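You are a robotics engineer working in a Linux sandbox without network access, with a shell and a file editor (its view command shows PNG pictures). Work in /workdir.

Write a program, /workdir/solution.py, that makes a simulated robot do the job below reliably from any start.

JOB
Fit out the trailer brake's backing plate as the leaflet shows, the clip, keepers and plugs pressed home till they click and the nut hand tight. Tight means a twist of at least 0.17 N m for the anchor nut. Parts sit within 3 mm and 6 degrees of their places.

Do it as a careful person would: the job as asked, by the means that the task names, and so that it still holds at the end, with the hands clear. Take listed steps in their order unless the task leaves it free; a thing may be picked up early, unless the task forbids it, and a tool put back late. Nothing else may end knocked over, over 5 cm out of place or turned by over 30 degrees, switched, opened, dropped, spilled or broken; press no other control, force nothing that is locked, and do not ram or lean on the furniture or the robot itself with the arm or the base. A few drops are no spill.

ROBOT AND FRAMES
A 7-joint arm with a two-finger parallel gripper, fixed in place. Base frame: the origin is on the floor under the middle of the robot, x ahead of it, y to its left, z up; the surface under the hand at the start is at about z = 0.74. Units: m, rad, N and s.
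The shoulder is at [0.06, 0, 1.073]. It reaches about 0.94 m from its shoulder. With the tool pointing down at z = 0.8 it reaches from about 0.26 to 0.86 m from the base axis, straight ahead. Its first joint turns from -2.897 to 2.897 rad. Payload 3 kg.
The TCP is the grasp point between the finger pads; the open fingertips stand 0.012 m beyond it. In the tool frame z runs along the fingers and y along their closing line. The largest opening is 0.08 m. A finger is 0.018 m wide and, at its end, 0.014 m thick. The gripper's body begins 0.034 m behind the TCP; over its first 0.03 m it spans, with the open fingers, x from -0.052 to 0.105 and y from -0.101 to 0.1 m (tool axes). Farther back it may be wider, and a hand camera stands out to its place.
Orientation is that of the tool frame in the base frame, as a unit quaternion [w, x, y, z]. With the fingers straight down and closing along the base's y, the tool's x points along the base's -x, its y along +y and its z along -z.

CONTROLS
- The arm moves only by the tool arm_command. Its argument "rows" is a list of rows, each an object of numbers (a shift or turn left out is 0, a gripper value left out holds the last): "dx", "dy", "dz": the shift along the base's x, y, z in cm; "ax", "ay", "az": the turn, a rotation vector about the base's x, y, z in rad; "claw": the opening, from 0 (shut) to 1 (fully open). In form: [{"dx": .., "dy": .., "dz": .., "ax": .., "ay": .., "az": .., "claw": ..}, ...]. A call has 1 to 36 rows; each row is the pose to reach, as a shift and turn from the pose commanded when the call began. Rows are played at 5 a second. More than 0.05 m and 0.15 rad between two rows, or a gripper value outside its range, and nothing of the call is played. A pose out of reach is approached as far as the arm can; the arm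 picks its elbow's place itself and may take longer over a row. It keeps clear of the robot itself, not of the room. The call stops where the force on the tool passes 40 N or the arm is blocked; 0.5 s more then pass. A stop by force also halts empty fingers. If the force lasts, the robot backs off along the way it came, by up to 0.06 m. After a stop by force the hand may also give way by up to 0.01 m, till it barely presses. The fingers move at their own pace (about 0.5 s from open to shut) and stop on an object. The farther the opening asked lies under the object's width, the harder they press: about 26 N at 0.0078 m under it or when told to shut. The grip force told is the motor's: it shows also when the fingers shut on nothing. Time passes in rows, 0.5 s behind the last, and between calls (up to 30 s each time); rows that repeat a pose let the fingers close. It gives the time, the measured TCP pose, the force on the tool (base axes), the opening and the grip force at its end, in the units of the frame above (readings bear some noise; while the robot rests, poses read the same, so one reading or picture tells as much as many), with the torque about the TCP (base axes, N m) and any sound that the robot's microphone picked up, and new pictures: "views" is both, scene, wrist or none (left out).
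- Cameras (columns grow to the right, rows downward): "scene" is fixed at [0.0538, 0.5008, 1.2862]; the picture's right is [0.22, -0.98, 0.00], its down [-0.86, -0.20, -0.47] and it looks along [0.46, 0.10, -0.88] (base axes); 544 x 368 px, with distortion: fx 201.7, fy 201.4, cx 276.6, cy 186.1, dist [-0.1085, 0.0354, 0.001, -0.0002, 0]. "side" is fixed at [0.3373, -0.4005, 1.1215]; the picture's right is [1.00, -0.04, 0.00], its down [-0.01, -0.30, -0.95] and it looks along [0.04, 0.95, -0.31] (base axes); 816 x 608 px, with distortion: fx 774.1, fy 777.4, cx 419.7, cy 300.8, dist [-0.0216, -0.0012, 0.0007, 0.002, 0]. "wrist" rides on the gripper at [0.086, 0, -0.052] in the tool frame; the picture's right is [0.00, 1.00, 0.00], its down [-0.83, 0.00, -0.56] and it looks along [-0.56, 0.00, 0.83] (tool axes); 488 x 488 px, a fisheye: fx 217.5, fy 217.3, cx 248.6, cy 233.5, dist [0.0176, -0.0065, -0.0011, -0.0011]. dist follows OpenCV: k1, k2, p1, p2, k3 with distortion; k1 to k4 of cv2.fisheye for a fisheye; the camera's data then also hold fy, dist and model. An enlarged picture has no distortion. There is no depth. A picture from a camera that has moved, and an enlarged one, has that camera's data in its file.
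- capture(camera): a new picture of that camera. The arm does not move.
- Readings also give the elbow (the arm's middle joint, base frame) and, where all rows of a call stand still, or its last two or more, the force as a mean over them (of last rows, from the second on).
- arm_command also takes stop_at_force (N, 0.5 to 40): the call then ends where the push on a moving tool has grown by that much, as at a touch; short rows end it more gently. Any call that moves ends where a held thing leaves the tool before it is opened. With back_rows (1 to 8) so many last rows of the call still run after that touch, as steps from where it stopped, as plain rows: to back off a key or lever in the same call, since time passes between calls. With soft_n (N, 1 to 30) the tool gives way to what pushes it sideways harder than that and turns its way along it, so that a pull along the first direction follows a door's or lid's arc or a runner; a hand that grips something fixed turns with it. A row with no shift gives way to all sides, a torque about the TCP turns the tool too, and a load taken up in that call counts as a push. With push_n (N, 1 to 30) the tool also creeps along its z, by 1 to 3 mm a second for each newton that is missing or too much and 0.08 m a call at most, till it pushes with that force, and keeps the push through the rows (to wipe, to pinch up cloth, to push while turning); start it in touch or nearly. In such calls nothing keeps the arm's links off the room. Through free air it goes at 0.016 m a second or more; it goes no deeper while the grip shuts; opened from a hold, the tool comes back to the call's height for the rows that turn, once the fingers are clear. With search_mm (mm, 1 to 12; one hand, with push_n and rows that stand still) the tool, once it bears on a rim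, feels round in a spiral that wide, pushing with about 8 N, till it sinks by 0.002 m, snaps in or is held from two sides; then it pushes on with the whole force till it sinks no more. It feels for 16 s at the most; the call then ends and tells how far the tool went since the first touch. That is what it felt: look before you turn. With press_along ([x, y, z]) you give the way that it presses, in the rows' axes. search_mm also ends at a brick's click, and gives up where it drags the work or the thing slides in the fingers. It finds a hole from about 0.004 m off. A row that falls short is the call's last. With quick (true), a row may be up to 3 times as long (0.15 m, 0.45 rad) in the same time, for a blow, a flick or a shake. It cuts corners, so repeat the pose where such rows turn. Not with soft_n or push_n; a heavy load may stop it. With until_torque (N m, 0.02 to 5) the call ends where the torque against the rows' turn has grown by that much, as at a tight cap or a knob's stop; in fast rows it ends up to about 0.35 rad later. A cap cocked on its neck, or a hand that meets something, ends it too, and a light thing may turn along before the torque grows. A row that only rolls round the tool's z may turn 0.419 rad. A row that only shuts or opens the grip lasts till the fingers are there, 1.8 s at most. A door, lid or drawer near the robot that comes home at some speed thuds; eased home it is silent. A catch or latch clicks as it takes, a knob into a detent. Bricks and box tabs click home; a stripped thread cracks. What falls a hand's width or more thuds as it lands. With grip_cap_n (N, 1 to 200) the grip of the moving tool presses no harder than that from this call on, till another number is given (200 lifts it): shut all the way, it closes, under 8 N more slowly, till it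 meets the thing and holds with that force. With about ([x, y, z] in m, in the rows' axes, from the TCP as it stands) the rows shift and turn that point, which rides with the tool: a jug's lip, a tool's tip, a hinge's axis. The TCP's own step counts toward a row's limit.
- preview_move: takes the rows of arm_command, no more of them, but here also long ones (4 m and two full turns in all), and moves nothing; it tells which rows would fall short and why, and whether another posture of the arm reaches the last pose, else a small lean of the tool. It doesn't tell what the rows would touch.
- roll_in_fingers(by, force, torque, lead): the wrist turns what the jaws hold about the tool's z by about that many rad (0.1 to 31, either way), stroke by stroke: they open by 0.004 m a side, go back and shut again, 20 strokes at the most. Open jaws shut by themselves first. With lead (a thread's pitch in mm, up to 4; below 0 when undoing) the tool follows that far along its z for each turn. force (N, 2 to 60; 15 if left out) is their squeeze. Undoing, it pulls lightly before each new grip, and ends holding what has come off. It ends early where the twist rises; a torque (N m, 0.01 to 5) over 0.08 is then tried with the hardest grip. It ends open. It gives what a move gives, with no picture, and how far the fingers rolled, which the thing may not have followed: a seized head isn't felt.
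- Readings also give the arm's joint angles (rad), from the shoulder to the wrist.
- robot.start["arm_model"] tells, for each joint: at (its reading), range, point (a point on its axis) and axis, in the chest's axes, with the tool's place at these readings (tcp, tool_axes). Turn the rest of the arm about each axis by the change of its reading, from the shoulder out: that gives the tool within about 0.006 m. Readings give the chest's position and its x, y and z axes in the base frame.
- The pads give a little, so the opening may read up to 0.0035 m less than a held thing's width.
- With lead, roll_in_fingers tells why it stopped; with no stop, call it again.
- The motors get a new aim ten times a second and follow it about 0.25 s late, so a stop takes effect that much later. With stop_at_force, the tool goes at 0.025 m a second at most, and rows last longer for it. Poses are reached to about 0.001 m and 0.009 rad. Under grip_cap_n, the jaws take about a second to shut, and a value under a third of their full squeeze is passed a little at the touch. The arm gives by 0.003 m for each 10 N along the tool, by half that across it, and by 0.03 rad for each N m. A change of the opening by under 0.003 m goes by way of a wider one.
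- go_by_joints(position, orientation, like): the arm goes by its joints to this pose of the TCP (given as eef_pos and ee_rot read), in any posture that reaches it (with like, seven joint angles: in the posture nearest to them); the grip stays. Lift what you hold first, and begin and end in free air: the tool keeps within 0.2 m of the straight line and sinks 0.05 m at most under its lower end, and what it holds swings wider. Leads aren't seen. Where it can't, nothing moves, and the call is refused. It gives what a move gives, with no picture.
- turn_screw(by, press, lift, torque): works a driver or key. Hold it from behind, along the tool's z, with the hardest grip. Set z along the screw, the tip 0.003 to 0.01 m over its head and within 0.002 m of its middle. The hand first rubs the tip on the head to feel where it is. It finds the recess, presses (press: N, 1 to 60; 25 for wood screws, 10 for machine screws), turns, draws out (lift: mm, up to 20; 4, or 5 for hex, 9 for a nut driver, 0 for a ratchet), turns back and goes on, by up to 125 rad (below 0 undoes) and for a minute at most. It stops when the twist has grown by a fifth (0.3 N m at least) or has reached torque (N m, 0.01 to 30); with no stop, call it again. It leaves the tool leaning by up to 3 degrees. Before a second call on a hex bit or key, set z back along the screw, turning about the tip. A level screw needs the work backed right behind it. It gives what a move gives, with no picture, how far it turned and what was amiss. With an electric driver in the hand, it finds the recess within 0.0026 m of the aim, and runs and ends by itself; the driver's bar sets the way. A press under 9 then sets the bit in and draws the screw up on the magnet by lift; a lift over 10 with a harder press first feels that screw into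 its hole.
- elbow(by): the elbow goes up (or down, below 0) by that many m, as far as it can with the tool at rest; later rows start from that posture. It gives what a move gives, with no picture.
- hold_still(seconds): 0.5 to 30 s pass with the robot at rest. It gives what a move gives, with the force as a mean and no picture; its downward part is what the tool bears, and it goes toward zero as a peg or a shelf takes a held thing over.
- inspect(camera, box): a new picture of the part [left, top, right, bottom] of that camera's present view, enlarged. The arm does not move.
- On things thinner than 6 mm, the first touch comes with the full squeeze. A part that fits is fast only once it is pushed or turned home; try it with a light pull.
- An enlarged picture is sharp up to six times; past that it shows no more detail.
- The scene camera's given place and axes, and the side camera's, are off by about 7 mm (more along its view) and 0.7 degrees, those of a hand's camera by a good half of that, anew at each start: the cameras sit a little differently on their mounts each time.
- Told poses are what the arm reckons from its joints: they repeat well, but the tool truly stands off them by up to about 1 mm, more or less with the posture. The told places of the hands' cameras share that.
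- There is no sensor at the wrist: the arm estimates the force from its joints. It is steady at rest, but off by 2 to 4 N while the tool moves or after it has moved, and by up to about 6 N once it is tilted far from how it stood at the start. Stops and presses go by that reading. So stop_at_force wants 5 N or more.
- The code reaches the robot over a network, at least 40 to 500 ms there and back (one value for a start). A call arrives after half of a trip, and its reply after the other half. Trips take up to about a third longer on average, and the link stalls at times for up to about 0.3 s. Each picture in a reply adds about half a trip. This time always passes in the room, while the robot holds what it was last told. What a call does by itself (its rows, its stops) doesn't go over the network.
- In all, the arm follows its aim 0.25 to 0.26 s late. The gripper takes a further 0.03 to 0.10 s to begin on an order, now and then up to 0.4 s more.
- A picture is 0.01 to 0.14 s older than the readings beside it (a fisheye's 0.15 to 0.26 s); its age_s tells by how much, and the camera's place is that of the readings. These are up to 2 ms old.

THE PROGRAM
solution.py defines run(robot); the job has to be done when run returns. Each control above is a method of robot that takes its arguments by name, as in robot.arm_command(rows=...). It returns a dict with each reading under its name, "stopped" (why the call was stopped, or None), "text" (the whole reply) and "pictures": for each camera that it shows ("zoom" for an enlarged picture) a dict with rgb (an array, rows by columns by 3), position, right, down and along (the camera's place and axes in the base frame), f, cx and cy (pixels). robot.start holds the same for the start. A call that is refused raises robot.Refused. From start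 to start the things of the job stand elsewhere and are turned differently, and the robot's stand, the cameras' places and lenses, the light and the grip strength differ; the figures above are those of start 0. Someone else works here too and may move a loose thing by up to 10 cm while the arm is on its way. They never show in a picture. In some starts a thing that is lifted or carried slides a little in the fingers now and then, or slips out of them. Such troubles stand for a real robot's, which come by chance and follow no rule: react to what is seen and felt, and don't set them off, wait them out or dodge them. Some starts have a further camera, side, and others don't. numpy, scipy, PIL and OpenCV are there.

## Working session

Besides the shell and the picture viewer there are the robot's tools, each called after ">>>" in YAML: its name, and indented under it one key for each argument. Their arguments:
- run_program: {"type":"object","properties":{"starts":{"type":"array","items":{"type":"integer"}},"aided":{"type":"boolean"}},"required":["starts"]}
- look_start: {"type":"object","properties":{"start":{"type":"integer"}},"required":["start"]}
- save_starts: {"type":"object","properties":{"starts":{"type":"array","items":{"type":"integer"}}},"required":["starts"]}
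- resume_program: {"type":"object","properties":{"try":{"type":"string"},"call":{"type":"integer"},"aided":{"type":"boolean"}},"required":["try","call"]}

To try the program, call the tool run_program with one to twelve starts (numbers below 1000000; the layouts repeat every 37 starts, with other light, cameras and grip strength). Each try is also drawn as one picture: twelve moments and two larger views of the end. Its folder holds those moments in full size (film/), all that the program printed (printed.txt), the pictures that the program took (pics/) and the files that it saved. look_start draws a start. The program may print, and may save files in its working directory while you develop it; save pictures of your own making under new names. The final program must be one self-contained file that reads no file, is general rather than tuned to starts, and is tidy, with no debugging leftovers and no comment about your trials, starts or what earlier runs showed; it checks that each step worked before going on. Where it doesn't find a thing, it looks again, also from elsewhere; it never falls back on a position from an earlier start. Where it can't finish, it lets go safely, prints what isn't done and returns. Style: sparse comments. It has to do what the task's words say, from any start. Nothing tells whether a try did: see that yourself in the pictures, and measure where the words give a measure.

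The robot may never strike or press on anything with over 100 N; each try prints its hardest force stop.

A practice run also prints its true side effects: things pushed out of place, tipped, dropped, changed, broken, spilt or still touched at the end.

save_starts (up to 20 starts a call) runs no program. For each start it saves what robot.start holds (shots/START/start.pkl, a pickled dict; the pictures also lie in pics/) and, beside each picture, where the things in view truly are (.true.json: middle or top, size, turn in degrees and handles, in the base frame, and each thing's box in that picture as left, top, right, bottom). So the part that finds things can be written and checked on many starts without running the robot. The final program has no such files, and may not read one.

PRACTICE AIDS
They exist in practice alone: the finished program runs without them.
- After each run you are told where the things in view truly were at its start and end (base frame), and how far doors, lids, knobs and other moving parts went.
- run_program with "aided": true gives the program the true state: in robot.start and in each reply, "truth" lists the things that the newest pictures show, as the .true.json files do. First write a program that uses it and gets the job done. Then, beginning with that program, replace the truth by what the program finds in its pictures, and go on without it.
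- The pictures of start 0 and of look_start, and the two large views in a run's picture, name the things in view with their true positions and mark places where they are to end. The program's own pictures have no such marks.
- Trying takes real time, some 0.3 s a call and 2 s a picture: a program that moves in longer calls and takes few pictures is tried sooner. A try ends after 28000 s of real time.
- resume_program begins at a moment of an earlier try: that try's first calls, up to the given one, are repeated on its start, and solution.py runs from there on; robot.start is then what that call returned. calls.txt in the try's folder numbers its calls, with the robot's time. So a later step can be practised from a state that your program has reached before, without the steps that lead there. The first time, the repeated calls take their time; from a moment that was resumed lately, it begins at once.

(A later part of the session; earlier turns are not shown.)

```bash
cd /workdir && cat src/a_geo.py src/b_models.py
```

```text
"""Fits out the trailer brake's backing plate, guided by the wrist camera."""
import functools
import itertools

import cv2
import numpy as np
from scipy.spatial import ConvexHull
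from scipy.spatial.transform import Rotation

MM = 1e-3
X, Y, Z = np.eye(3)


# ---------------------------------------------------------------- poses

def rot(vec):
    return cv2.Rodrigues(np.asarray(vec, float))[0]


def rotvec(R):
    return Rotation.from_matrix(R).as_rotvec()


def pose(p=(0, 0, 0), R=None):
    T = np.eye(4)
    T[:3, 3] = p
    if R is not None:
        T[:3, :3] = R
    return T


def inv(T):
    return pose(-T[:3, :3].T @ T[:3, 3], T[:3, :3].T)


def apply(T, points):
    return np.asarray(points, float) @ T[:3, :3].T + T[:3, 3]


def shifted(T, by):
    return pose(T[:3, 3] + by, T[:3, :3])


def nudged(T, x):
    """T shifted by x[:3] and turned about its own origin by x[3:], in the outer axes."""
    return pose(T[:3, 3] + x[:3], rot(x[3:]) @ T[:3, :3])


def difference(T, T0):
    return np.r_[T[:3, 3] - T0[:3, 3], rotvec(T[:3, :3] @ T0[:3, :3].T)]


def norm(v):
    return np.linalg.norm(v, axis=-1)


def unit(v):
    return v / np.maximum(norm(v), 1e-12)[..., None]


def heading(angle):
    return np.array([np.cos(angle), np.sin(angle), 0.0])


def bearing(v):
    return np.arctan2(v[1], v[0])


def wrap(angle):
    return (angle + np.pi) % (2 * np.pi) - np.pi


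def angle_between(a, b):
    return np.arctan2(norm(np.cross(a, b)), np.dot(a, b))


def swing(a, b):
    """The shortest rotation that takes direction a to direction b."""
    axis = np.cross(a, b)
    if norm(axis) < 1e-9:
        axis = np.cross(a, X if abs(a[0]) < 0.9 else Y)
    return rot(unit(axis) * angle_between(a, b))


# ---------------------------------------------------------------- shapes

class Shape:
    """A mesh of quads with the edges that can show in a picture."""

    def __init__(self, pieces, materials="steel"):
        self.materials = set(materials.split())
        verts, quads, edges, sides, lines = [], [], [], [], []
        nv = nq = 0
        for v, q, drawn in pieces:
            keep = norm(np.cross(v[q[:, 2]] - v[q[:, 0]], v[q[:, 3]] - v[q[:, 1]])) > 1e-14
            q = q[keep]
            owners = {}
            for i, quad in enumerate(q.tolist()):
                for a, b in zip(quad, quad[1:] + quad[:1]):
                    owners.setdefault((min(a, b), max(a, b)), []).append(i)
            for (a, b), faces in owners.items():
                edges.append((a + nv, b + nv))
                sides.append((faces[0] + nq, faces[-1] + nq))
                lines.append(drawn(a, b))
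            verts.append(v)
            quads.append(q + nv)
            nv, nq = nv + len(v), nq + len(q)
        self.verts, self.quads = np.vstack(verts), np.vstack(quads)
        self.edges, self.sides, self.lines = np.array(edges), np.array(sides), np.array(lines)
        corner = self.verts[self.quads]
        self.normals = unit(np.cross(corner[:, 2] - corner[:, 0], corner[:, 3] - corner[:, 1]))
        self.offsets = (self.normals * corner[:, 0]).sum(1)

    def facing(self, eye):
        return self.normals @ eye > self.offsets

    def cloud(self, gap):
        """Points spread over the surface, at most gap apart."""
        points = []
        for a, b, c, d in self.verts[self.quads]:
            s = np.linspace(0, 1, int(max(norm(b - a), norm(c - d)) / gap) + 2)[:, None, None]
            t = np.linspace(0, 1, int(max(norm(d - a), norm(c - b)) / gap) + 2)[None, :, None]
            points.append(((a + s * (b - a)) * (1 - t) + (d + s * (c - d)) * t).reshape(-1, 3))
        points = np.vstack(points)
        return points[np.unique(np.round(points / (0.7 * gap)), axis=0, return_index=True)[1]]


def lathe(profile, at=(0, 0), n=32, arc=None, smooth=False):
    """A counter-clockwise (radius, height) outline in mm, turned about z; arc is in degrees."""
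    profile = np.array(profile, float)
    m = len(profile)
    angles = np.radians(np.linspace(*(arc or (0, 360)), n + 1))[:n + bool(arc)]
    v = np.array([[at[0] + r * np.cos(a), at[1] + r * np.sin(a), z] for a in angles for r, z in profile])
    k = len(angles)
    q = [(i * m + j, (i + 1) % k * m + j, (i + 1) % k * m + (j + 1) % m, i * m + (j + 1) % m)
         for i in range(n) for j in range(m)]
    if arc:
        q += [(0, 1, 2, 3), (n * m + 3, n * m + 2, n * m + 1, n * m)]

    def drawn(a, b):
        if a // m != b // m:
            return not smooth
        return a // m in (0, n) if arc else n <= 6 and profile[a % m, 1] != profile[b % m, 1]
    return v * MM, np.array(q), drawn


def ring(inner, outer, low, high, **how):
    return lathe([(inner, low), (outer, low), (outer, high), (inner, high)], **how)


def rod(radius, low, high, chamfer=0.0, **how):
    top = [(radius, high - chamfer), (radius - chamfer, high)] if chamfer else [(radius, high)]
    return lathe([(0, low), (radius, low)] + top + [(0, high)], **how)


def block(xs, ys, zs):
    v = np.array([(x, y, z) for x in sorted(xs) for y in sorted(ys) for z in sorted(zs)], float)
    q = [(0, 1, 3, 2), (4, 6, 7, 5), (0, 4, 5, 1), (2, 3, 7, 6), (0, 2, 6, 4), (1, 5, 7, 3)]
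    return v * MM, np.array(q), lambda a, b: True


def moved(T, pieces):
    return [(apply(T, v), q, drawn) for v, q, drawn in pieces]


# ---------------------------------------------------------------- pictures and fitting

class View:
    """A wrist picture with the camera's told pose."""

    def __init__(self, picture):
        self.rgb = np.asarray(picture["rgb"])
        axes = np.array([picture["right"], picture["down"], picture["along"]], float).T
        self.told = pose(picture["position"], Rotation.from_matrix(axes).as_matrix())
        self.focal = np.array([picture["f"], picture.get("fy", picture["f"])])
        self.centre = np.array([picture["cx"], picture["cy"]], float)
        self.dist = np.array(picture["dist"][:4]) if picture.get("model") == "fisheye" else None
        self.size = np.array(self.rgb.shape[1::-1])
        self.cam = self.told
        self.known = np.ones(self.size[::-1], bool)
        self.white = np.full(3, 128.0)
        self.hand = self.covered = None
        self.blockers = []
        self.blurred = {}

    def pixels(self, c):
        """Pixel places of points given in the camera's frame."""
        if self.dist is None:
            return c[..., :2] / np.maximum(c[..., 2:], 1e-4) * self.focal + self.centre
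        r = norm(c[..., :2])
        a = np.arctan2(r, c[..., 2])
        bent = a * (1 + a ** 2 * np.polyval(self.dist[::-1], np.minimum(a, 1.3) ** 2))
        return c[..., :2] * (bent / np.maximum(r, 1e-9))[..., None] * self.focal + self.centre

    def project(self, points):
        return self.pixels(apply(inv(self.cam), points))

    def rays(self, px):
        m = (np.asarray(px, float) - self.centre) / self.focal
        if self.dist is not None:
            bent = np.maximum(norm(m), 1e-9)
            a = bent
            for _ in range(5):
                a = bent / (1 + a ** 2 * np.polyval(self.dist[::-1], np.minimum(a, 1.3) ** 2))
            m = m * (np.tan(np.minimum(a, 1.4)) / bent)[..., None]
        return unit(np.concatenate([m, np.ones_like(m[..., :1])], -1)) @ self.cam[:3, :3].T

    def on_level(self, px, z):
        d = self.rays(px)
        return self.cam[:3, 3] + d * ((z - self.cam[2, 3]) / np.minimum(d[..., 2:], -1e-3))

    def inside(self, px, margin=3):
        return ((px > margin) & (px < self.size - 1 - margin)).all(-1)

    def tones(self, blur):
        if blur not in self.blurred:
            self.blurred[blur] = np.log(cv2.GaussianBlur(self.rgb.astype(np.float32), (0, 0), blur) + 12)
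        return self.blurred[blur]

    def sees(self, points, margin=3):
        """Which points lie in the picture and not behind the hand."""
        local = apply(inv(self.cam), points)
        px = self.pixels(local)
        if self.covered is None:
            hand = silhouette(self, *self.hand) if self.hand else np.zeros(self.size[::-1], bool)
            self.covered = cv2.dilate(hand.astype(np.uint8), np.ones((7, 7)))
        free = sample(self.covered, px.reshape(1, -1, 2) if px.ndim < 3 else px).reshape(px.shape[:-1]) == 0
        return self.inside(px, margin) & (local[..., 2] > 0.4 * norm(local)) & free

    def facing(self, centre, radius, scale):
        """The view turned straight at a point and resampled to scale metres a pixel."""
        ray = centre - self.cam[:3, 3]
        R = swing(self.cam[:3, 2], ray) @ self.cam[:3, :3]
        half = int(radius / scale)
        grid = np.mgrid[-half:half + 1, -half:half + 1][::-1].transpose(1, 2, 0) * scale
        px = self.project(centre + grid @ R[:, :2].T)
        shrink = norm(px[half, half + 1] - px[half, half])
        source = cv2.GaussianBlur(self.rgb, (0, 0), 0.4 * shrink) if shrink > 1.5 else self.rgb
        view = View(dict(rgb=sample(source, px), position=self.cam[:3, 3], right=R[:, 0], down=R[:, 1],
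                         along=R[:, 2], f=norm(ray) / scale, cx=half, cy=half))
        view.hand, view.blockers, view.white = self.hand, self.blockers, self.white
        view.known = self.inside(px, 1)
        return view


def sample(image, px):
    px = px.astype(np.float32)
    return cv2.remap(image, px[..., 0], px[..., 1], cv2.INTER_LINEAR, borderMode=cv2.BORDER_REPLICATE)


def hidden(points, shape, T, slack=0.5 * MM):
    """Which points the shape at T hides from an eye at the origin."""
    front = shape.facing(inv(T)[:3, 3])
    corners = apply(T, shape.verts)[shape.quads[front]]
    ahead = corners[..., 2].max(1) > 2 * MM
    corners, normals = corners[ahead], shape.normals[front][ahead] @ T[:3, :3].T
    flat = corners[..., :2] / np.maximum(corners[..., 2:], 1 * MM)
    p = points[:, :2] / np.maximum(points[:, 2:], 1 * MM)
    low, high = flat.min(1), flat.max(1)
    i, j = np.nonzero((p[:, :1] > low[:, 0]) & (p[:, :1] < high[:, 0])
                      & (p[:, 1:] > low[:, 1]) & (p[:, 1:] < high[:, 1]))
    spoke = flat[j] - p[i, None]
    onward = np.roll(spoke, -1, 1)
    within = (spoke[..., 0] * onward[..., 1] - spoke[..., 1] * onward[..., 0] <= 1e-14).all(1)
    behind = ((corners[j, 0] - points[i]) * normals[j]).sum(1) > 0.2 * slack
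    result = np.zeros(len(points), bool)
    result[i[within & behind]] = True
    return result


def outline(view, shape, T, spacing):
    """Visible points on the shape's edges, in its own frame: edge numbers and fractions."""
    C = inv(view.cam) @ T
    front = shape.facing(inv(C)[:3, 3])[shape.sides]
    index = np.nonzero((front[:, 0] != front[:, 1]) | (shape.lines & front[:, 0]))[0]
    ends = apply(C, shape.verts)[shape.edges[index]]
    px = view.pixels(ends)
    length = np.minimum(norm(px[:, 1] - px[:, 0]), 1500) * (ends[..., 2].min(1) > 5 * MM)
    total = np.cumsum(length)
    marks = np.arange(spacing / 2, total[-1], spacing)
    k = np.searchsorted(total, marks)
    t = 1 - (total[k] - marks) / length[k]
    points = ends[k, 0] + t[:, None] * (ends[k, 1] - ends[k, 0])
    px = view.pixels(points)
    keep = np.nonzero(view.inside(px))[0]
    keep = keep[view.known[px[keep, 1].astype(int), px[keep, 0].astype(int)]]
    for other, place in [(shape, T)] + [view.hand] * bool(view.hand) + view.blockers:
        keep = keep[~hidden(points[keep], other, inv(view.cam) @ place)]
    return index[k[keep]], t[keep]


def edge_points(shape, index, t):
    a, b = shape.verts[shape.edges[index, 0]], shape.verts[shape.edges[index, 1]]
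    return a + t[:, None] * (b - a), unit(b - a)


def edge_pixels(view, T, points, tangents):
    px = view.project(apply(T, points))
    along = unit(view.project(apply(T, points + 0.1 * MM * tangents)) - px)
    return px, along[:, ::-1] * [-1, 1]


def contrast(view, px, normal, steps, blur):
    """The strength of the picture's edges across each normal, at the given offsets."""
    image = view.tones(blur)
    spots = px[:, None] + normal[:, None] * steps[None, :, None]
    across, along = normal[:, None] * blur, normal[:, None, ::-1] * [-1, 1] * blur
    rise = sum(sample(image, spots + across + s * along) - sample(image, spots - across + s * along)
               for s in (-1.5, 0, 1.5)) / 3
    drift = sample(image, spots + along) - sample(image, spots - along)
    grey = rise.mean(-1, keepdims=True)
    strength = np.sqrt(grey[..., 0] ** 2 + 3 * ((rise - grey) ** 2).sum(-1))
    return np.maximum(strength - 0.7 * np.abs(drift.mean(-1)), 0)


def match_edges(view, px, normal, reach):
    """For each point, the offset to the likeliest edge within reach, and its weight."""
    blur = 0.8 if reach <= 5 else 1.3 if reach <= 12 else 2.2
    steps = np.arange(-reach, reach + 0.01, blur * 0.625)
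    s = contrast(view, px, normal, steps, blur)
    mid = s[:, 1:-1]
    worth = mid / (mid + 0.08) * ((mid >= s[:, :-2]) & (mid >= s[:, 2:]))
    k = (worth * np.exp(-0.8 * (steps[1:-1] / reach) ** 2)).argmax(1)
    rows = np.arange(len(px))
    left, top, right = s[rows, k], s[rows, k + 1], s[rows, k + 2]
    between = np.clip(0.5 * (right - left) / np.maximum(2 * top - left - right, 1e-6), -0.5, 0.5)
    return steps[k + 1] + between * (steps[1] - steps[0]), worth[rows, k] ** 2


def edge_terms(view, shape, T, reach, spacing=4.0, with_camera=False):
    """Edge offsets in pixels, their weights, and how they change with the pose (and camera)."""
    points, tangents = edge_points(shape, *outline(view, shape, T, spacing))
    if len(points) < 4:
        return np.zeros(0), np.zeros(0), np.zeros((0, 12 if with_camera else 6))
    px, normal = edge_pixels(view, T, points, tangents)
    offset, weight = match_edges(view, px, normal, reach)
    tiny = 1e-5 * np.eye(6)
    frames = [inv(view.cam) @ nudged(T, e) for e in tiny]
    if with_camera:
        frames += [inv(view.cam @ nudged(np.eye(4), e)) @ T for e in tiny]
    slopes = [((view.pixels(apply(C, points)) - px) * normal).sum(1) / 1e-5 for C in frames]
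    return offset, weight, np.array(slopes).T


def in_axes(T, sigma):
    """The spread of a pose, given along the axes of T."""
    return np.kron(np.eye(2), T[:3, :3]) * sigma


def robust_step(terms, reach, strayed, sigma):
    offset, weight, J = (np.concatenate(t) for t in zip(*terms))
    root = np.diag(sigma) if np.ndim(sigma) == 1 else sigma
    firmness = np.linalg.inv(root @ root.T)
    step = np.zeros(J.shape[1])
    for k in range(5):
        w = 0.25 * weight / (1 + ((offset - J @ step) / (0.3 * reach)) ** 2) ** (1 + k // 3)
        w /= max(1.0, reach / 4) ** 2
        step = np.linalg.solve((J.T * w) @ J + firmness, J.T @ (w * offset) - firmness @ strayed)
    return step


def refine(views, shape, T, reaches, sigma, prior=None, spacing=4.0):
    """The pose near T that lays the shape's edges on the pictures' edges."""
    prior = T if prior is None else prior
    for reach in reaches:
        terms = [edge_terms(v, shape, T, reach, spacing) for v in views]
        T = nudged(T, robust_step(terms, reach, difference(T, prior), sigma))
    return T


def support(view, shape, T, slack=1.5):
    """The share of the shape's visible edges that the picture shows, and their number."""
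    points, tangents = edge_points(shape, *outline(view, shape, T, 3.0))
    if len(points) < 8:
        return 0.0, 0
    px, normal = edge_pixels(view, T, points, tangents)
    steps = np.arange(-12, 13) * 0.25 * slack
    s = contrast(view, px, normal, steps, 1.0)
    near = s[:, 8:17].max(1)
    lift = np.maximum(near - 0.6 * np.minimum(s[:, :3].mean(1), s[:, -3:].mean(1)), 0)
    peaked = np.minimum(near / np.maximum(s.max(1), 1e-6), 1) ** 2
    return float((peaked * lift ** 2 / (lift ** 2 + 0.04 ** 2)).mean()), len(points)


def silhouette(view, shape, T, frontal=0.0):
    """The mask of the pixels that the shape covers; with frontal, only by faces turned that much to the camera."""
    C = inv(view.cam) @ T
    eye = inv(C)[:3, 3]
    corners = apply(C, shape.verts)[shape.quads[shape.normals @ eye - shape.offsets > frontal * norm(eye)]]
    corners = corners[corners[..., 2].min(1) > 2 * MM]
    mask = np.zeros(view.size[::-1], np.uint8)
    for quad in np.round(np.clip(view.pixels(corners), -4000, 4000) * 8).astype(np.int32):
        cv2.fillConvexPoly(mask, quad, 1, shift=3)
    return mask > 0


# ---------------------------------------------------------------- the brake
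# Plate frame, in mm: origin in the middle of the plate's face, y toward its TOP mark.

TABLE_TO_PLATE = 20.7 * MM
TABLE, BOARD = -TABLE_TO_PLATE, -11.7 * MM
BOARD_X, BOARD_Y = (-0.399, 0.399), (-0.179, 0.147)
TABLE_X, TABLE_Y = (-0.58, 0.62), (-0.217, 0.55)
WALL_X, SILL_X, SILL_Y, SILL_TOP = 0.635, 0.585, 0.0, 0.22
PLATE_RADIUS = 0.135
HOLD_PINS = [(-98.6, 0.0), (98.6, 0.0)]
SHOE_PINS = [(-62.0, 79.4), (62.0, 79.4)]
SOCKETS = [(50.6, 35.4), (59.7, -16.0)]
GUIDES = [(-38.4, -26.9), (-59.6, -41.7)]
LEVER_PIN, POST, STUD, CRADLE = (-15.5, 57.95), (0.0, -60.0), (0.0, 101.8), (0.0, -103.5)


def cradle(x, y, z):
    pieces = []
    for side in (-1, 1):
        xs = (x + 4.9 * side, x + 11 * side)
        pieces.append(block(xs, (y - 11.7, y + 11.7), (z, z + 11)))
        for end in (-1, 1):
            pieces.append(block(xs, (y + 7.8 * end, y + 11.7 * end), (z + 11, z + 20)))
            pieces.append(block(xs, (y + 10.4 * end, y + 11.7 * end), (z + 20, z + 24.4)))
    return pieces


def plate_pieces():
    pieces = [ring(35.6, 131.7, -0.1, 0, n=40), ring(131.9, 134.9, -3, 5.5, n=32),
              rod(16.1, 0, 22.2, at=STUD), rod(6.25, 22.2, 41.8, 1.2, at=STUD, n=24),
              rod(4.55, 0, 24.1, 1.2, at=LEVER_PIN, n=24)]
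    for at in HOLD_PINS:
        pieces += [rod(9.05, 0, 18.5, at=at, n=24), rod(3.15, 18.5, 58.2, 0.85, at=at, n=16)]
    for at in SHOE_PINS:
        pieces += [rod(9.05, 0, 18.5, at=at, n=24), rod(5.0, 18.5, 30.2, 1.2, at=at, n=24)]
    pieces += [ring(6.3, 10.9, 0, 7.8, at=at) for at in SOCKETS]
    pieces += [lathe([(0, 0), (2.95, 0), (2.95, 10), (1.1, 14), (0, 14)], at=at, n=12) for at in GUIDES]
    return pieces + cradle(*CRADLE, 0)


def holder_pieces():
    """The wooden rests and pegs of the kit's board."""
    low, high = BOARD / MM, BOARD / MM + 8
    pieces = cradle(301, -141, low) + [block((163, 177), (-154, -97), (low, high)),
                                       rod(4.2, low, low + 10, at=(-170, -75), n=12)]
    for x in (168, 215):
        pieces += [ring(6.3, 10, low, high, at=(x, -55), n=16), rod(2.7, low, low + 10, at=(x, 55), n=8),
                   block((x - 5, x + 5), (94, 127), (low, high))]
    for angle in (130, 180, 258):
        pieces += moved(pose((-0.1595, 0.0495, 0), rot(np.radians(angle) * Z)), [block((43, 74), (-5, 5), (low, high))])
    return pieces


def coil(inner, outer, height, bend):
    h, c = height / 2, bend
    right = [(outer - c, -h), (outer - 0.3 * c, 0.3 * c - h), (outer, c - h),
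             (outer, h - c), (outer - 0.3 * c, h - 0.3 * c), (outer - c, h)]
    return [lathe(right + [(inner + outer - r, z) for r, z in right[::-1]], smooth=True)]


def cap(outer, inner, height, depth):
    h = height / 2
    return [lathe([(inner, -h), (outer, -h), (outer, h - 0.8), (outer - 0.8, h), (0, h), (0, depth - h),
                   (inner, depth - h)])]


def hexagon(flats, bore, height):
    r, h = flats / 2, height / 2
    v, q, drawn = lathe([(bore, -h), (r, -h), (r, 1 - h), (r, h - 1), (r, h), (bore, h)], n=24)
    side = np.isin(np.arange(len(v)) % 6, (2, 3))
    v[side, :2] /= np.cos(np.arctan2(v[side, 1], v[side, 0]) % (np.pi / 3) - np.pi / 6)[:, None]
    return [(v, q, lambda a, b: a % 6 in (0, 1, 4, 5) if a // 6 != b // 6 else a % 24 == 2 and b == a + 1)]


def shoe(side, lining):
    def arc(a, b):
        return (a, b) if side > 0 else (180 - b, 180 - a)
    pin = side > 0
    return [ring(84.8, 118.2, 18.5, 21.6, arc=arc(-64.9, 78), n=28),
            ring(118.2, 120.3, 0, 39.8, arc=arc(-63.3, 70.1), n=28),
            ring(120.3, 125.2, 0.8, 39, arc=arc(*lining), n=28),
            ring(3.73, 3.74, 18.5, 21.62, at=HOLD_PINS[pin], n=16),
            ring(5.62, 5.63, 18.5, 21.62, at=SHOE_PINS[pin], n=16)]


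PLATE = Shape(plate_pieces())
CENTRE_RING = ring(35.6, 35.7, -0.1, 0, n=40)
PLATE_FITTINGS = Shape([CENTRE_RING] + plate_pieces()[1:])
PLATE_CENTRE = Shape([CENTRE_RING])
PLATE_ROUGHLY = Shape([CENTRE_RING] + [ring(6.3, 10.9, 7.7, 7.8, at=at) for at in SOCKETS])
HOLDERS = Shape(holder_pieces())
LEAFLET = Shape([block((-210, 210), (0, 190), (0, 1))]
                + moved(pose(R=rot(np.pi / 3 * X)), [block((-210, 210), (0, 297), (-2, 0))]))


class Kind:
    """A sort of part. Round ones are centred, with z up their axis; the others lie in the plate's frame."""

    def __init__(self, name, pieces, materials, count=1, round_=True, reversible=False, tilts=(0, 180)):
        self.name, self.materials, self.count = name, materials.split(), count
        self.round, self.reversible, self.tilts = round_, reversible, tilts
        self.shape = Shape(pieces, materials)
        self.cloud = self.shape.cloud(0.9 * MM if round_ else 1.3 * MM)
        self.sparse = self.cloud[::len(self.cloud) // 500 + 1]
        self.middle = (self.cloud.min(0) + self.cloud.max(0)) / 2
        self.centred = Shape(moved(pose(-self.middle), pieces))
        self.radius = norm(self.cloud - self.middle).max()
        self.scale = 0.006 * np.sqrt(self.radius)
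        self.templates = {}
        self.lining = self.cloud[(abs(norm(self.cloud[:, :2]) - 0.123) < MM) & (self.cloud[:, 2] > 0.038)][::5]


KINDS = {kind.name: kind for kind in [
    Kind("brown shoe", shoe(-1, (-40, 56.1)), "dark steel", round_=False),
    Kind("grey shoe", shoe(1, (-58, 66.2)), "dark steel", round_=False),
    Kind("lever", [ring(50.9, 68.9, 0, 8, arc=(112, 263), n=24), ring(5.1, 11, 0, 8, at=LEVER_PIN),
                   rod(12, 0, 8, at=POST), rod(5.05, 8, 51, 1.2, at=POST, n=24)], "gold", round_=False),
    Kind("magnet", [lathe([(5.6, -10), (24.9, -10), (24.9, 9), (23, 10), (18.8, 10), (11.05, 10), (6.8, 10),
                           (5.6, 8.8)], n=48)], "copper steel dark"),
    Kind("adjuster", [lathe([(0, -39.8), (6.2, -39.8), (7, -39), (7, -2.9), (13.7, -2.9), (13.7, 2.9), (7, 2.9),
                             (7, 39), (6.2, 39.8), (0, 39.8)])], "steel gold", reversible=True, tilts=(60, 90)),
    Kind("washer", [ring(6.85, 21.95, -1.6, 1.6, n=48)], "steel", reversible=True, tilts=(0, 50)),
    Kind("keeper", cap(10.95, 3.9, 10.8, 8.5), "gold", count=2),
    Kind("plug", [lathe([(0, -9.5), (5, -9.5), (5.75, -8.7), (5.75, -2.45), (10.95, -2.45), (10.95, 7.5), (9, 9.5),
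                         (0, 9.5)])], "dark", count=2),
    Kind("red spring", coil(4.0, 8.45, 21.6, 1.9), "red", count=2, reversible=True, tilts=(0, 90)),
    Kind("green spring", coil(5.8, 10.9, 12.2, 2.4), "green", reversible=True, tilts=(0, 90)),
    Kind("seat", [ring(3.7, 10.95, -2.7, 2.7)], "steel", count=2, reversible=True, tilts=(0, 90)),
    Kind("clip", cap(9.0, 5.8, 13.6, 10.8), "steel"),
    Kind("nut", hexagon(22.2, 6.5, 12), "steel", reversible=True, tilts=(0, 90)),
]}


# ---------------------------------------------------------------- the hand, in the tool frame

CAMERA_PITCH = np.arctan2(0.5626, 0.8267)
CAMERA_MOUNT = pose((0.0865, 0, -0.052), rot(-CAMERA_PITCH * Y) @ rot(np.pi / 2 * Z))
FINGERTIP = 12 * MM
FULLY_OPEN = 0.08
PALM = [block((-19, 19), (-101, 101), (-50, -34)), block((-27, 27), (-101, 101), (-108, -50))]


def finger_pieces(side, gap):
    y = gap / 2 / MM
    return [block((-9, 9), (side * y, side * (y + 14)), (-5.5, 12)),
            block((-10, 10), (side * (y + 8), side * (y + 20)), (-13, -5.5)),
            block((-10.5, 10.5), (side * (y + 12), side * (y + 26)), (-34, -13))]


def hand_shape(gap):
    """What of the hand can stand in the wrist camera's view."""
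    return Shape(finger_pieces(1, gap - 1.5 * MM) + finger_pieces(-1, gap - 1.5 * MM) + PALM)


FINGER_POINTS = Shape(finger_pieces(1, 0)).cloud(3 * MM)
BODY_POINTS = Shape([block((-21, 21), (-103, 103), (-50, -32)), block((-29, 29), (-103, 103), (-108, -50)),
                     block((-54, -27), (-27, 27), (-82, -42)), block((-46, 46), (-50, 50), (-200, -108)),
                     block((-55, 55), (-55, 55), (-285, -200)),
                     block((27, 70), (-7, 7), (-105, -62))]
                    + moved(CAMERA_MOUNT, [block((-15, 15), (-12, 15), (-28, 2))])).cloud(7 * MM)


@functools.cache
def hand_points(*gaps):
    """Points on the hand with the fingers at each of these openings, and the corners among them."""
    points = np.vstack([(FINGER_POINTS + gap / 2 * Y) * [1, side, 1] for gap in gaps for side in (-1, 1)] + [BODY_POINTS])
    return points, points[ConvexHull(points).vertices]
```

```bash
cd /workdir && cat devrun.py dev.py show.py t14.py ed.py
```

```text
import sys,os,pickle,time,traceback,copy,io
sys.path.insert(0,'/workdir')
from dev import S,np
import sol
from sol import *
cv2.setNumThreads(1)
def fmt(x):
    if isinstance(x,np.ndarray): return '['+' '.join('%.1f'%v for v in x.ravel())+']'
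    if isinstance(x,(float,np.floating)): return '%.2f'%x
    return str(x).replace('np.float64','')
class P:
    n=0; t=0; p=np.zeros(3)
    def __init__(s,robot): s.r=robot; s.start=robot.start; s.Refused=robot.Refused
    def __getattr__(s,name):
        f=getattr(s.r,name)
        def call(**k):
            o=f(**k); P.n+=1; P.t=o.get('time',P.t)
            with open('calls.log','a') as L:
                k2={a:(len(b) if a=='rows' else b) for a,b in k.items() if a!='box'}
                extra=[l for l in o['text'].splitlines() if not l.startswith(('time','eef_pos','ee_rot','force','wrist_torque','opening','grip_force','joint','elbow','chest'))]
                if 'rows' in k:
                    r=k['rows'][-1]; c=np.array([r['dx'],r['dy'],r['dz']])*10; extra=['cmd',fmt(c),'err',fmt((np.array(o['eef_pos'])-P.p)*1e3-c)]+[e[:200] for e in extra if not e.startswith(('mean','hardest','stops so'))]
                P.p=np.array(o['eef_pos']) if 'eef_pos' in o else P.p
                print(P.n,fmt(P.t),name,k2,*( [fmt(np.array(o['eef_pos'])*1e3),fmt(np.array(o['force'])),o['opening'],o['grip_force'],np.round(o['joint angles'],2).tolist(),extra] if name not in('inspect','capture') else []),file=L)
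            return o
        return call
def log(*a):
    with open('log.txt','a') as L: print(f'{P.n:4d} {P.t:5.0f}',*map(fmt,a),file=L)
class Pk(pickle.Pickler):
    def persistent_id(s,o):
        if isinstance(o,Kind): return ('k',o.name)
        if isinstance(o,Shape):
            for n,k in KINDS.items():
                if k.shape is o: return ('s',n)
            for n in ('PLATE','PLATE_FITTINGS','LEAFLET'):
                if getattr(sol,n) is o: return ('g',n)
        if isinstance(o,P): return ('r','')
class Up(pickle.Unpickler):
    robot=None
    def persistent_load(s,i): return {'k':lambda n:KINDS[n],'s':lambda n:KINDS[n].shape,'g':lambda n:getattr(sol,n),'r':lambda n:s.robot}[i[0]](i[1])
def slim(v):
    v=copy.copy(v); v.blurred={}; v.covered=None; return v
def keep(tag,views,job,*a):
    os.makedirs('keep',exist_ok=True)
    with open(f'keep/{P.n:04d}_{tag.replace(" ","")}.pkl','wb') as f: Pk(f).dump(dict(tag=tag,views=[slim(v) for v in views],plate=job.bench.plate,leaflet=job.bench.leaflet,parts=job.bench.parts,hold=job.hold,width=job.width,lever=job.lever,opening=job.arm.opening,a=a))
def load(f,robot=None):
    u=Up(open(f,'rb')); u.robot=robot; return u.load()
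def tilt_of(T): return round(float(np.degrees(angle_between(T[:3,2],Z))),1)
def log_stock(b):
    log('stock',len(b.parts),'; '.join(f"{p.kind.name} {fmt(b.local(p.centre)[:2]*1e3)} {tilt_of(p.T):.0f} q{p.quality:.2f}" for p in b.parts if not p.fitted))
sol.log,sol.keep,sol.tilt_of,sol.log_stock=log,keep,tilt_of,log_stock
def save(job,k):
    os.makedirs('state',exist_ok=True)
    b=job.bench
    with open(f'state/{k:02d}.pkl','wb') as f: Pk(f).dump(dict(n=P.n,plate=b.plate,leaflet=b.leaflet,parts=b.parts,lever=job.lever,arm={a:v for a,v in vars(job.arm).items() if a!='robot'}))
def play(robot,resume=None,first=0,last=17,only=None,then=None):
    robot=P(robot)
    if resume: robot.start=dict(pickle.load(open('/workdir/shots/0/start.pkl','rb')),**{k:v for k,v in robot.start.items() if k!='pictures'})
    if resume: robot.start['pictures']=pickle.load(open(resume+'/start.pkl','rb'))
    pickle.dump(robot.start['pictures'],open('start.pkl','wb'))
    job=Job(robot)
    try:
        if resume:
            d=load(f'{resume}/state/{first:02d}.pkl'); P.n=d['n']
            vars(job.arm).update(d['arm']); job.bench=Bench(d['plate']); job.bench.parts=d['parts']; job.lever=d['lever']
            if d['leaflet'] is not None: job.bench.add_leaflet(d['leaflet'])
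            job.planner=Planner(job.arm,job.bench)
            if job.lever is None: job.lever=np.eye(4)
            for p in d['parts']:
                if p.fitted: job.bench.build_on(job.bench.local(apply(p.T,p.kind.cloud)))
        else: job.get_bearings()
        for k,step in enumerate(STEPS):
            if k<first or k>=last or (only and k not in only): continue
            save(job,k); log('=====',k,step.kind.name,'cpu',time.process_time())
            job.fit(step)
        if then: then(job)
        save(job,last); log('done'); job.withdraw()
    except Exception: log(traceback.format_exc()); print(traceback.format_exc()[-600:])
import sys,glob,pickle,json,types,os
import numpy as np, cv2
from mont import mont
def source():
    return ''.join(open(f).read() for f in sorted(glob.glob('/workdir/src/*.py')))
def load():
    m=types.ModuleType('sol'); sys.modules['sol']=m
    for f in sorted(glob.glob('/workdir/src/*.py')): exec(compile(open(f).read(),f,'exec'),m.__dict__)
    return m
S=load()
def overlay(view,items,scale=1,spacing=4):
    im=cv2.resize(view.rgb,None,fx=scale,fy=scale,interpolation=cv2.INTER_CUBIC).copy()
    cols=[(255,0,255),(0,255,255),(255,255,0),(0,255,0)]
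    for n,(shape,T) in enumerate(items):
        i,t=S.outline(view,shape,T,spacing)
        if len(i)==0: continue
        p,_=S.edge_points(shape,i,t)
        for u in view.project(S.apply(T,p)):
            x,y=np.round((u+.5)*scale-.5).astype(int)
            k=1+(scale>1); im[max(y,0):y+k,max(x,0):x+k]=cols[n%4]
    return im
def ortho(view,T,half,res,z=0):
    n=int(2*half/res); g=(np.arange(n)-n/2)*res
    P=np.stack(np.broadcast_arrays(g[None,:],-g[:,None],z),-1)
    return S.sample(view.rgb,view.project(S.apply(T,P)))
def grid(im,half,res,step):
    im=im.copy(); n=im.shape[0]
    for v in np.arange(-int(half/step)*step,half,step):
        k=int(round(n/2+v/res))
        if 0<=k<n:
            im[::4,k]=(255,255,0); im[k,::4]=(255,255,0)
            cv2.putText(im,'%d'%round(v*1000),(k+1,10),0,0.33,(255,255,255)); cv2.putText(im,'%d'%round(-v*1000),(0,k-2),0,0.33,(255,255,255))
    return im
def tri(views,pxs):
    A=np.zeros((3,3));b=np.zeros(3)
    for v,p in zip(views,pxs):
        d=v.rays(np.array(p,float)); M=np.eye(3)-np.outer(d,d); A+=M; b+=M@v.cam[:3,3]
    return np.linalg.solve(A,b)
from PIL import Image
def pics(run,pat='*'):
    out=[]
    for f in sorted(glob.glob(f'{run}/pics/{pat}.png')):
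        p=json.load(open(f[:-3]+'json')); p['rgb']=np.array(Image.open(f).convert('RGB')); p['name']=os.path.basename(f)[:-4]; out.append(p)
    return out
_a=np.arctan2(0.5626,0.8267)
MOUNT=S.pose([0.0865,0,-0.052],np.array([[0,1,0],[-np.cos(_a),0,-np.sin(_a)],[-np.sin(_a),0,np.cos(_a)]]).T)
NAMES={'curved magnet lever':'lever','short green spring':'green spring','round brake magnet':'magnet','brown lined brake shoe':'brown shoe','grey lined brake shoe':'grey shoe','star wheel adjuster':'adjuster','spring seat':'seat','red hold down spring':'red spring','wide anchor washer':'washer','white magnet clip':'clip','gold spring keeper':'keeper','rubber blanking plug':'plug','anchor nut':'nut'}
STARTS=(0,1,3,4,7,8,10,13,18,23,24)
def truth(s):
    seen={}
    for f in glob.glob(f'/workdir/shots/{s%37}/pics/*.true.json'):
        for t in json.load(open(f))['things']:
            if t['name'] in NAMES: seen[(t['name'],tuple(t['centre']))]=(NAMES[t['name']],np.array(t['centre']),t['tilt'],t['yaw'])
    return list(seen.values())
def data(s):
    d=pickle.load(open(f'/workdir/runs/009_start{s}/log2.pkl','rb'))
    for v in d['survey']+d['fish']+d['calib']:
        v.blockers=[]; v.hand=(S.hand_shape(0.08),v.tool); v.covered=None; v.known=np.ones((488,488),bool); v.white=np.zeros(3)
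    w=S.plate_grey(d['calib'],d['P'])
    for v in d['survey']+d['fish']+d['calib']: v.white=w
    return d
np.set_printoptions(suppress=True,linewidth=170)
import sys,glob
from devrun import *
from dev import overlay,Image
run=glob.glob(f'/workdir/runs/{sys.argv[1]}')[0]
fs=[f for pat in sys.argv[2:] for f in sorted(glob.glob(f'{run}/keep/{pat}.pkl'))]
ims=[]
for f in fs:
    d=load(f); a=d['a']
    for v in d['views'][:2]:
        if d['tag']=='sight': items=[(PLATE,a[0])]+([(KINDS['lever'].shape,a[0]@d['lever'])] if d['lever'] is not None else [])
        elif d['tag']=='examine': items=[(KINDS[a[2]].shape,a[3])]
        elif d['tag']=='survey': items=[]
        else: items=[(KINDS[a[0]].shape,a[2])]
        im=overlay(v,items,1,7); cv2.putText(im,f.split('/')[-1][:-4],(4,14),0,0.5,(255,255,0)); ims.append(np.pad(im,((0,488-im.shape[0]),(0,488-im.shape[1]),(0,0))))
n=min(len(ims),4 if len(ims)>9 else 3); ims+=[ims[0]*0]*(-len(ims)%n)
im=np.vstack([np.hstack(ims[k:k+n]) for k in range(0,len(ims),n)])
if n==4: im=cv2.resize(im,None,fx=0.75,fy=0.75,interpolation=cv2.INTER_AREA)
Image.fromarray(im).save('/workdir/tmp/s.png')
from devrun import *
import glob
# in-hand regression and nut sweep clearance
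for f in sorted(glob.glob('runs/011_start[01]/keep/*_inhand.pkl'))[::2]:
    d=load(f); b=Bench(d['plate']) if 'b' not in dir() or not np.allclose(b.plate,d['plate']) else b
    if 'start0' in f and f[-15:-11]>'0300': continue
    v=d['views'][0]; kind=KINDS[d['a'][0]]; hold=inv(v.tool)@d['a'][1]; t=time.time()
    T,q=find_in_hand(b,v,kind,hold); t1=time.time()-t
    T2,q2=find_in_hand(b,v,kind,pose([0.001,0,-0.005],rot(min(0.2,0.004/kind.radius)*Y))@hold)
    c=lambda T:T@pose(kind.middle)
    print(f[-30:-11],kind.name,'%.2f'%q,fmt(difference(c(T),c(d['a'][2]))*1e3),'%.1f'%t1,'| %.2f'%q2,fmt(difference(c(T2),c(d['a'][2]))*1e3),'%.1f'%(time.time()-t-t1))
A,B,C,D,E,F=['/workdir/src/'+x for x in ('a_geo.py','b_models.py','c_arm.py','d_see.py','e_plan.py','f_job.py')]
def sub(f,a,b,n=1):
    s=open(f).read(); assert s.count(a)>=1,(f,a); assert n==0 or s.count(a)==n,(f,a,s.count(a)); open(f,'w').write(s.replace(a,b))
def between(f,a,b,new):
    """replace from the start of a up to (not including) b; b=None: to the end"""
    s=open(f).read(); assert s.count(a)==1,(f,a,s.count(a)); i=s.index(a); j=len(s) if b is None else s.index(b,i+1)
    open(f,'w').write(s[:i]+new+s[j:])
```

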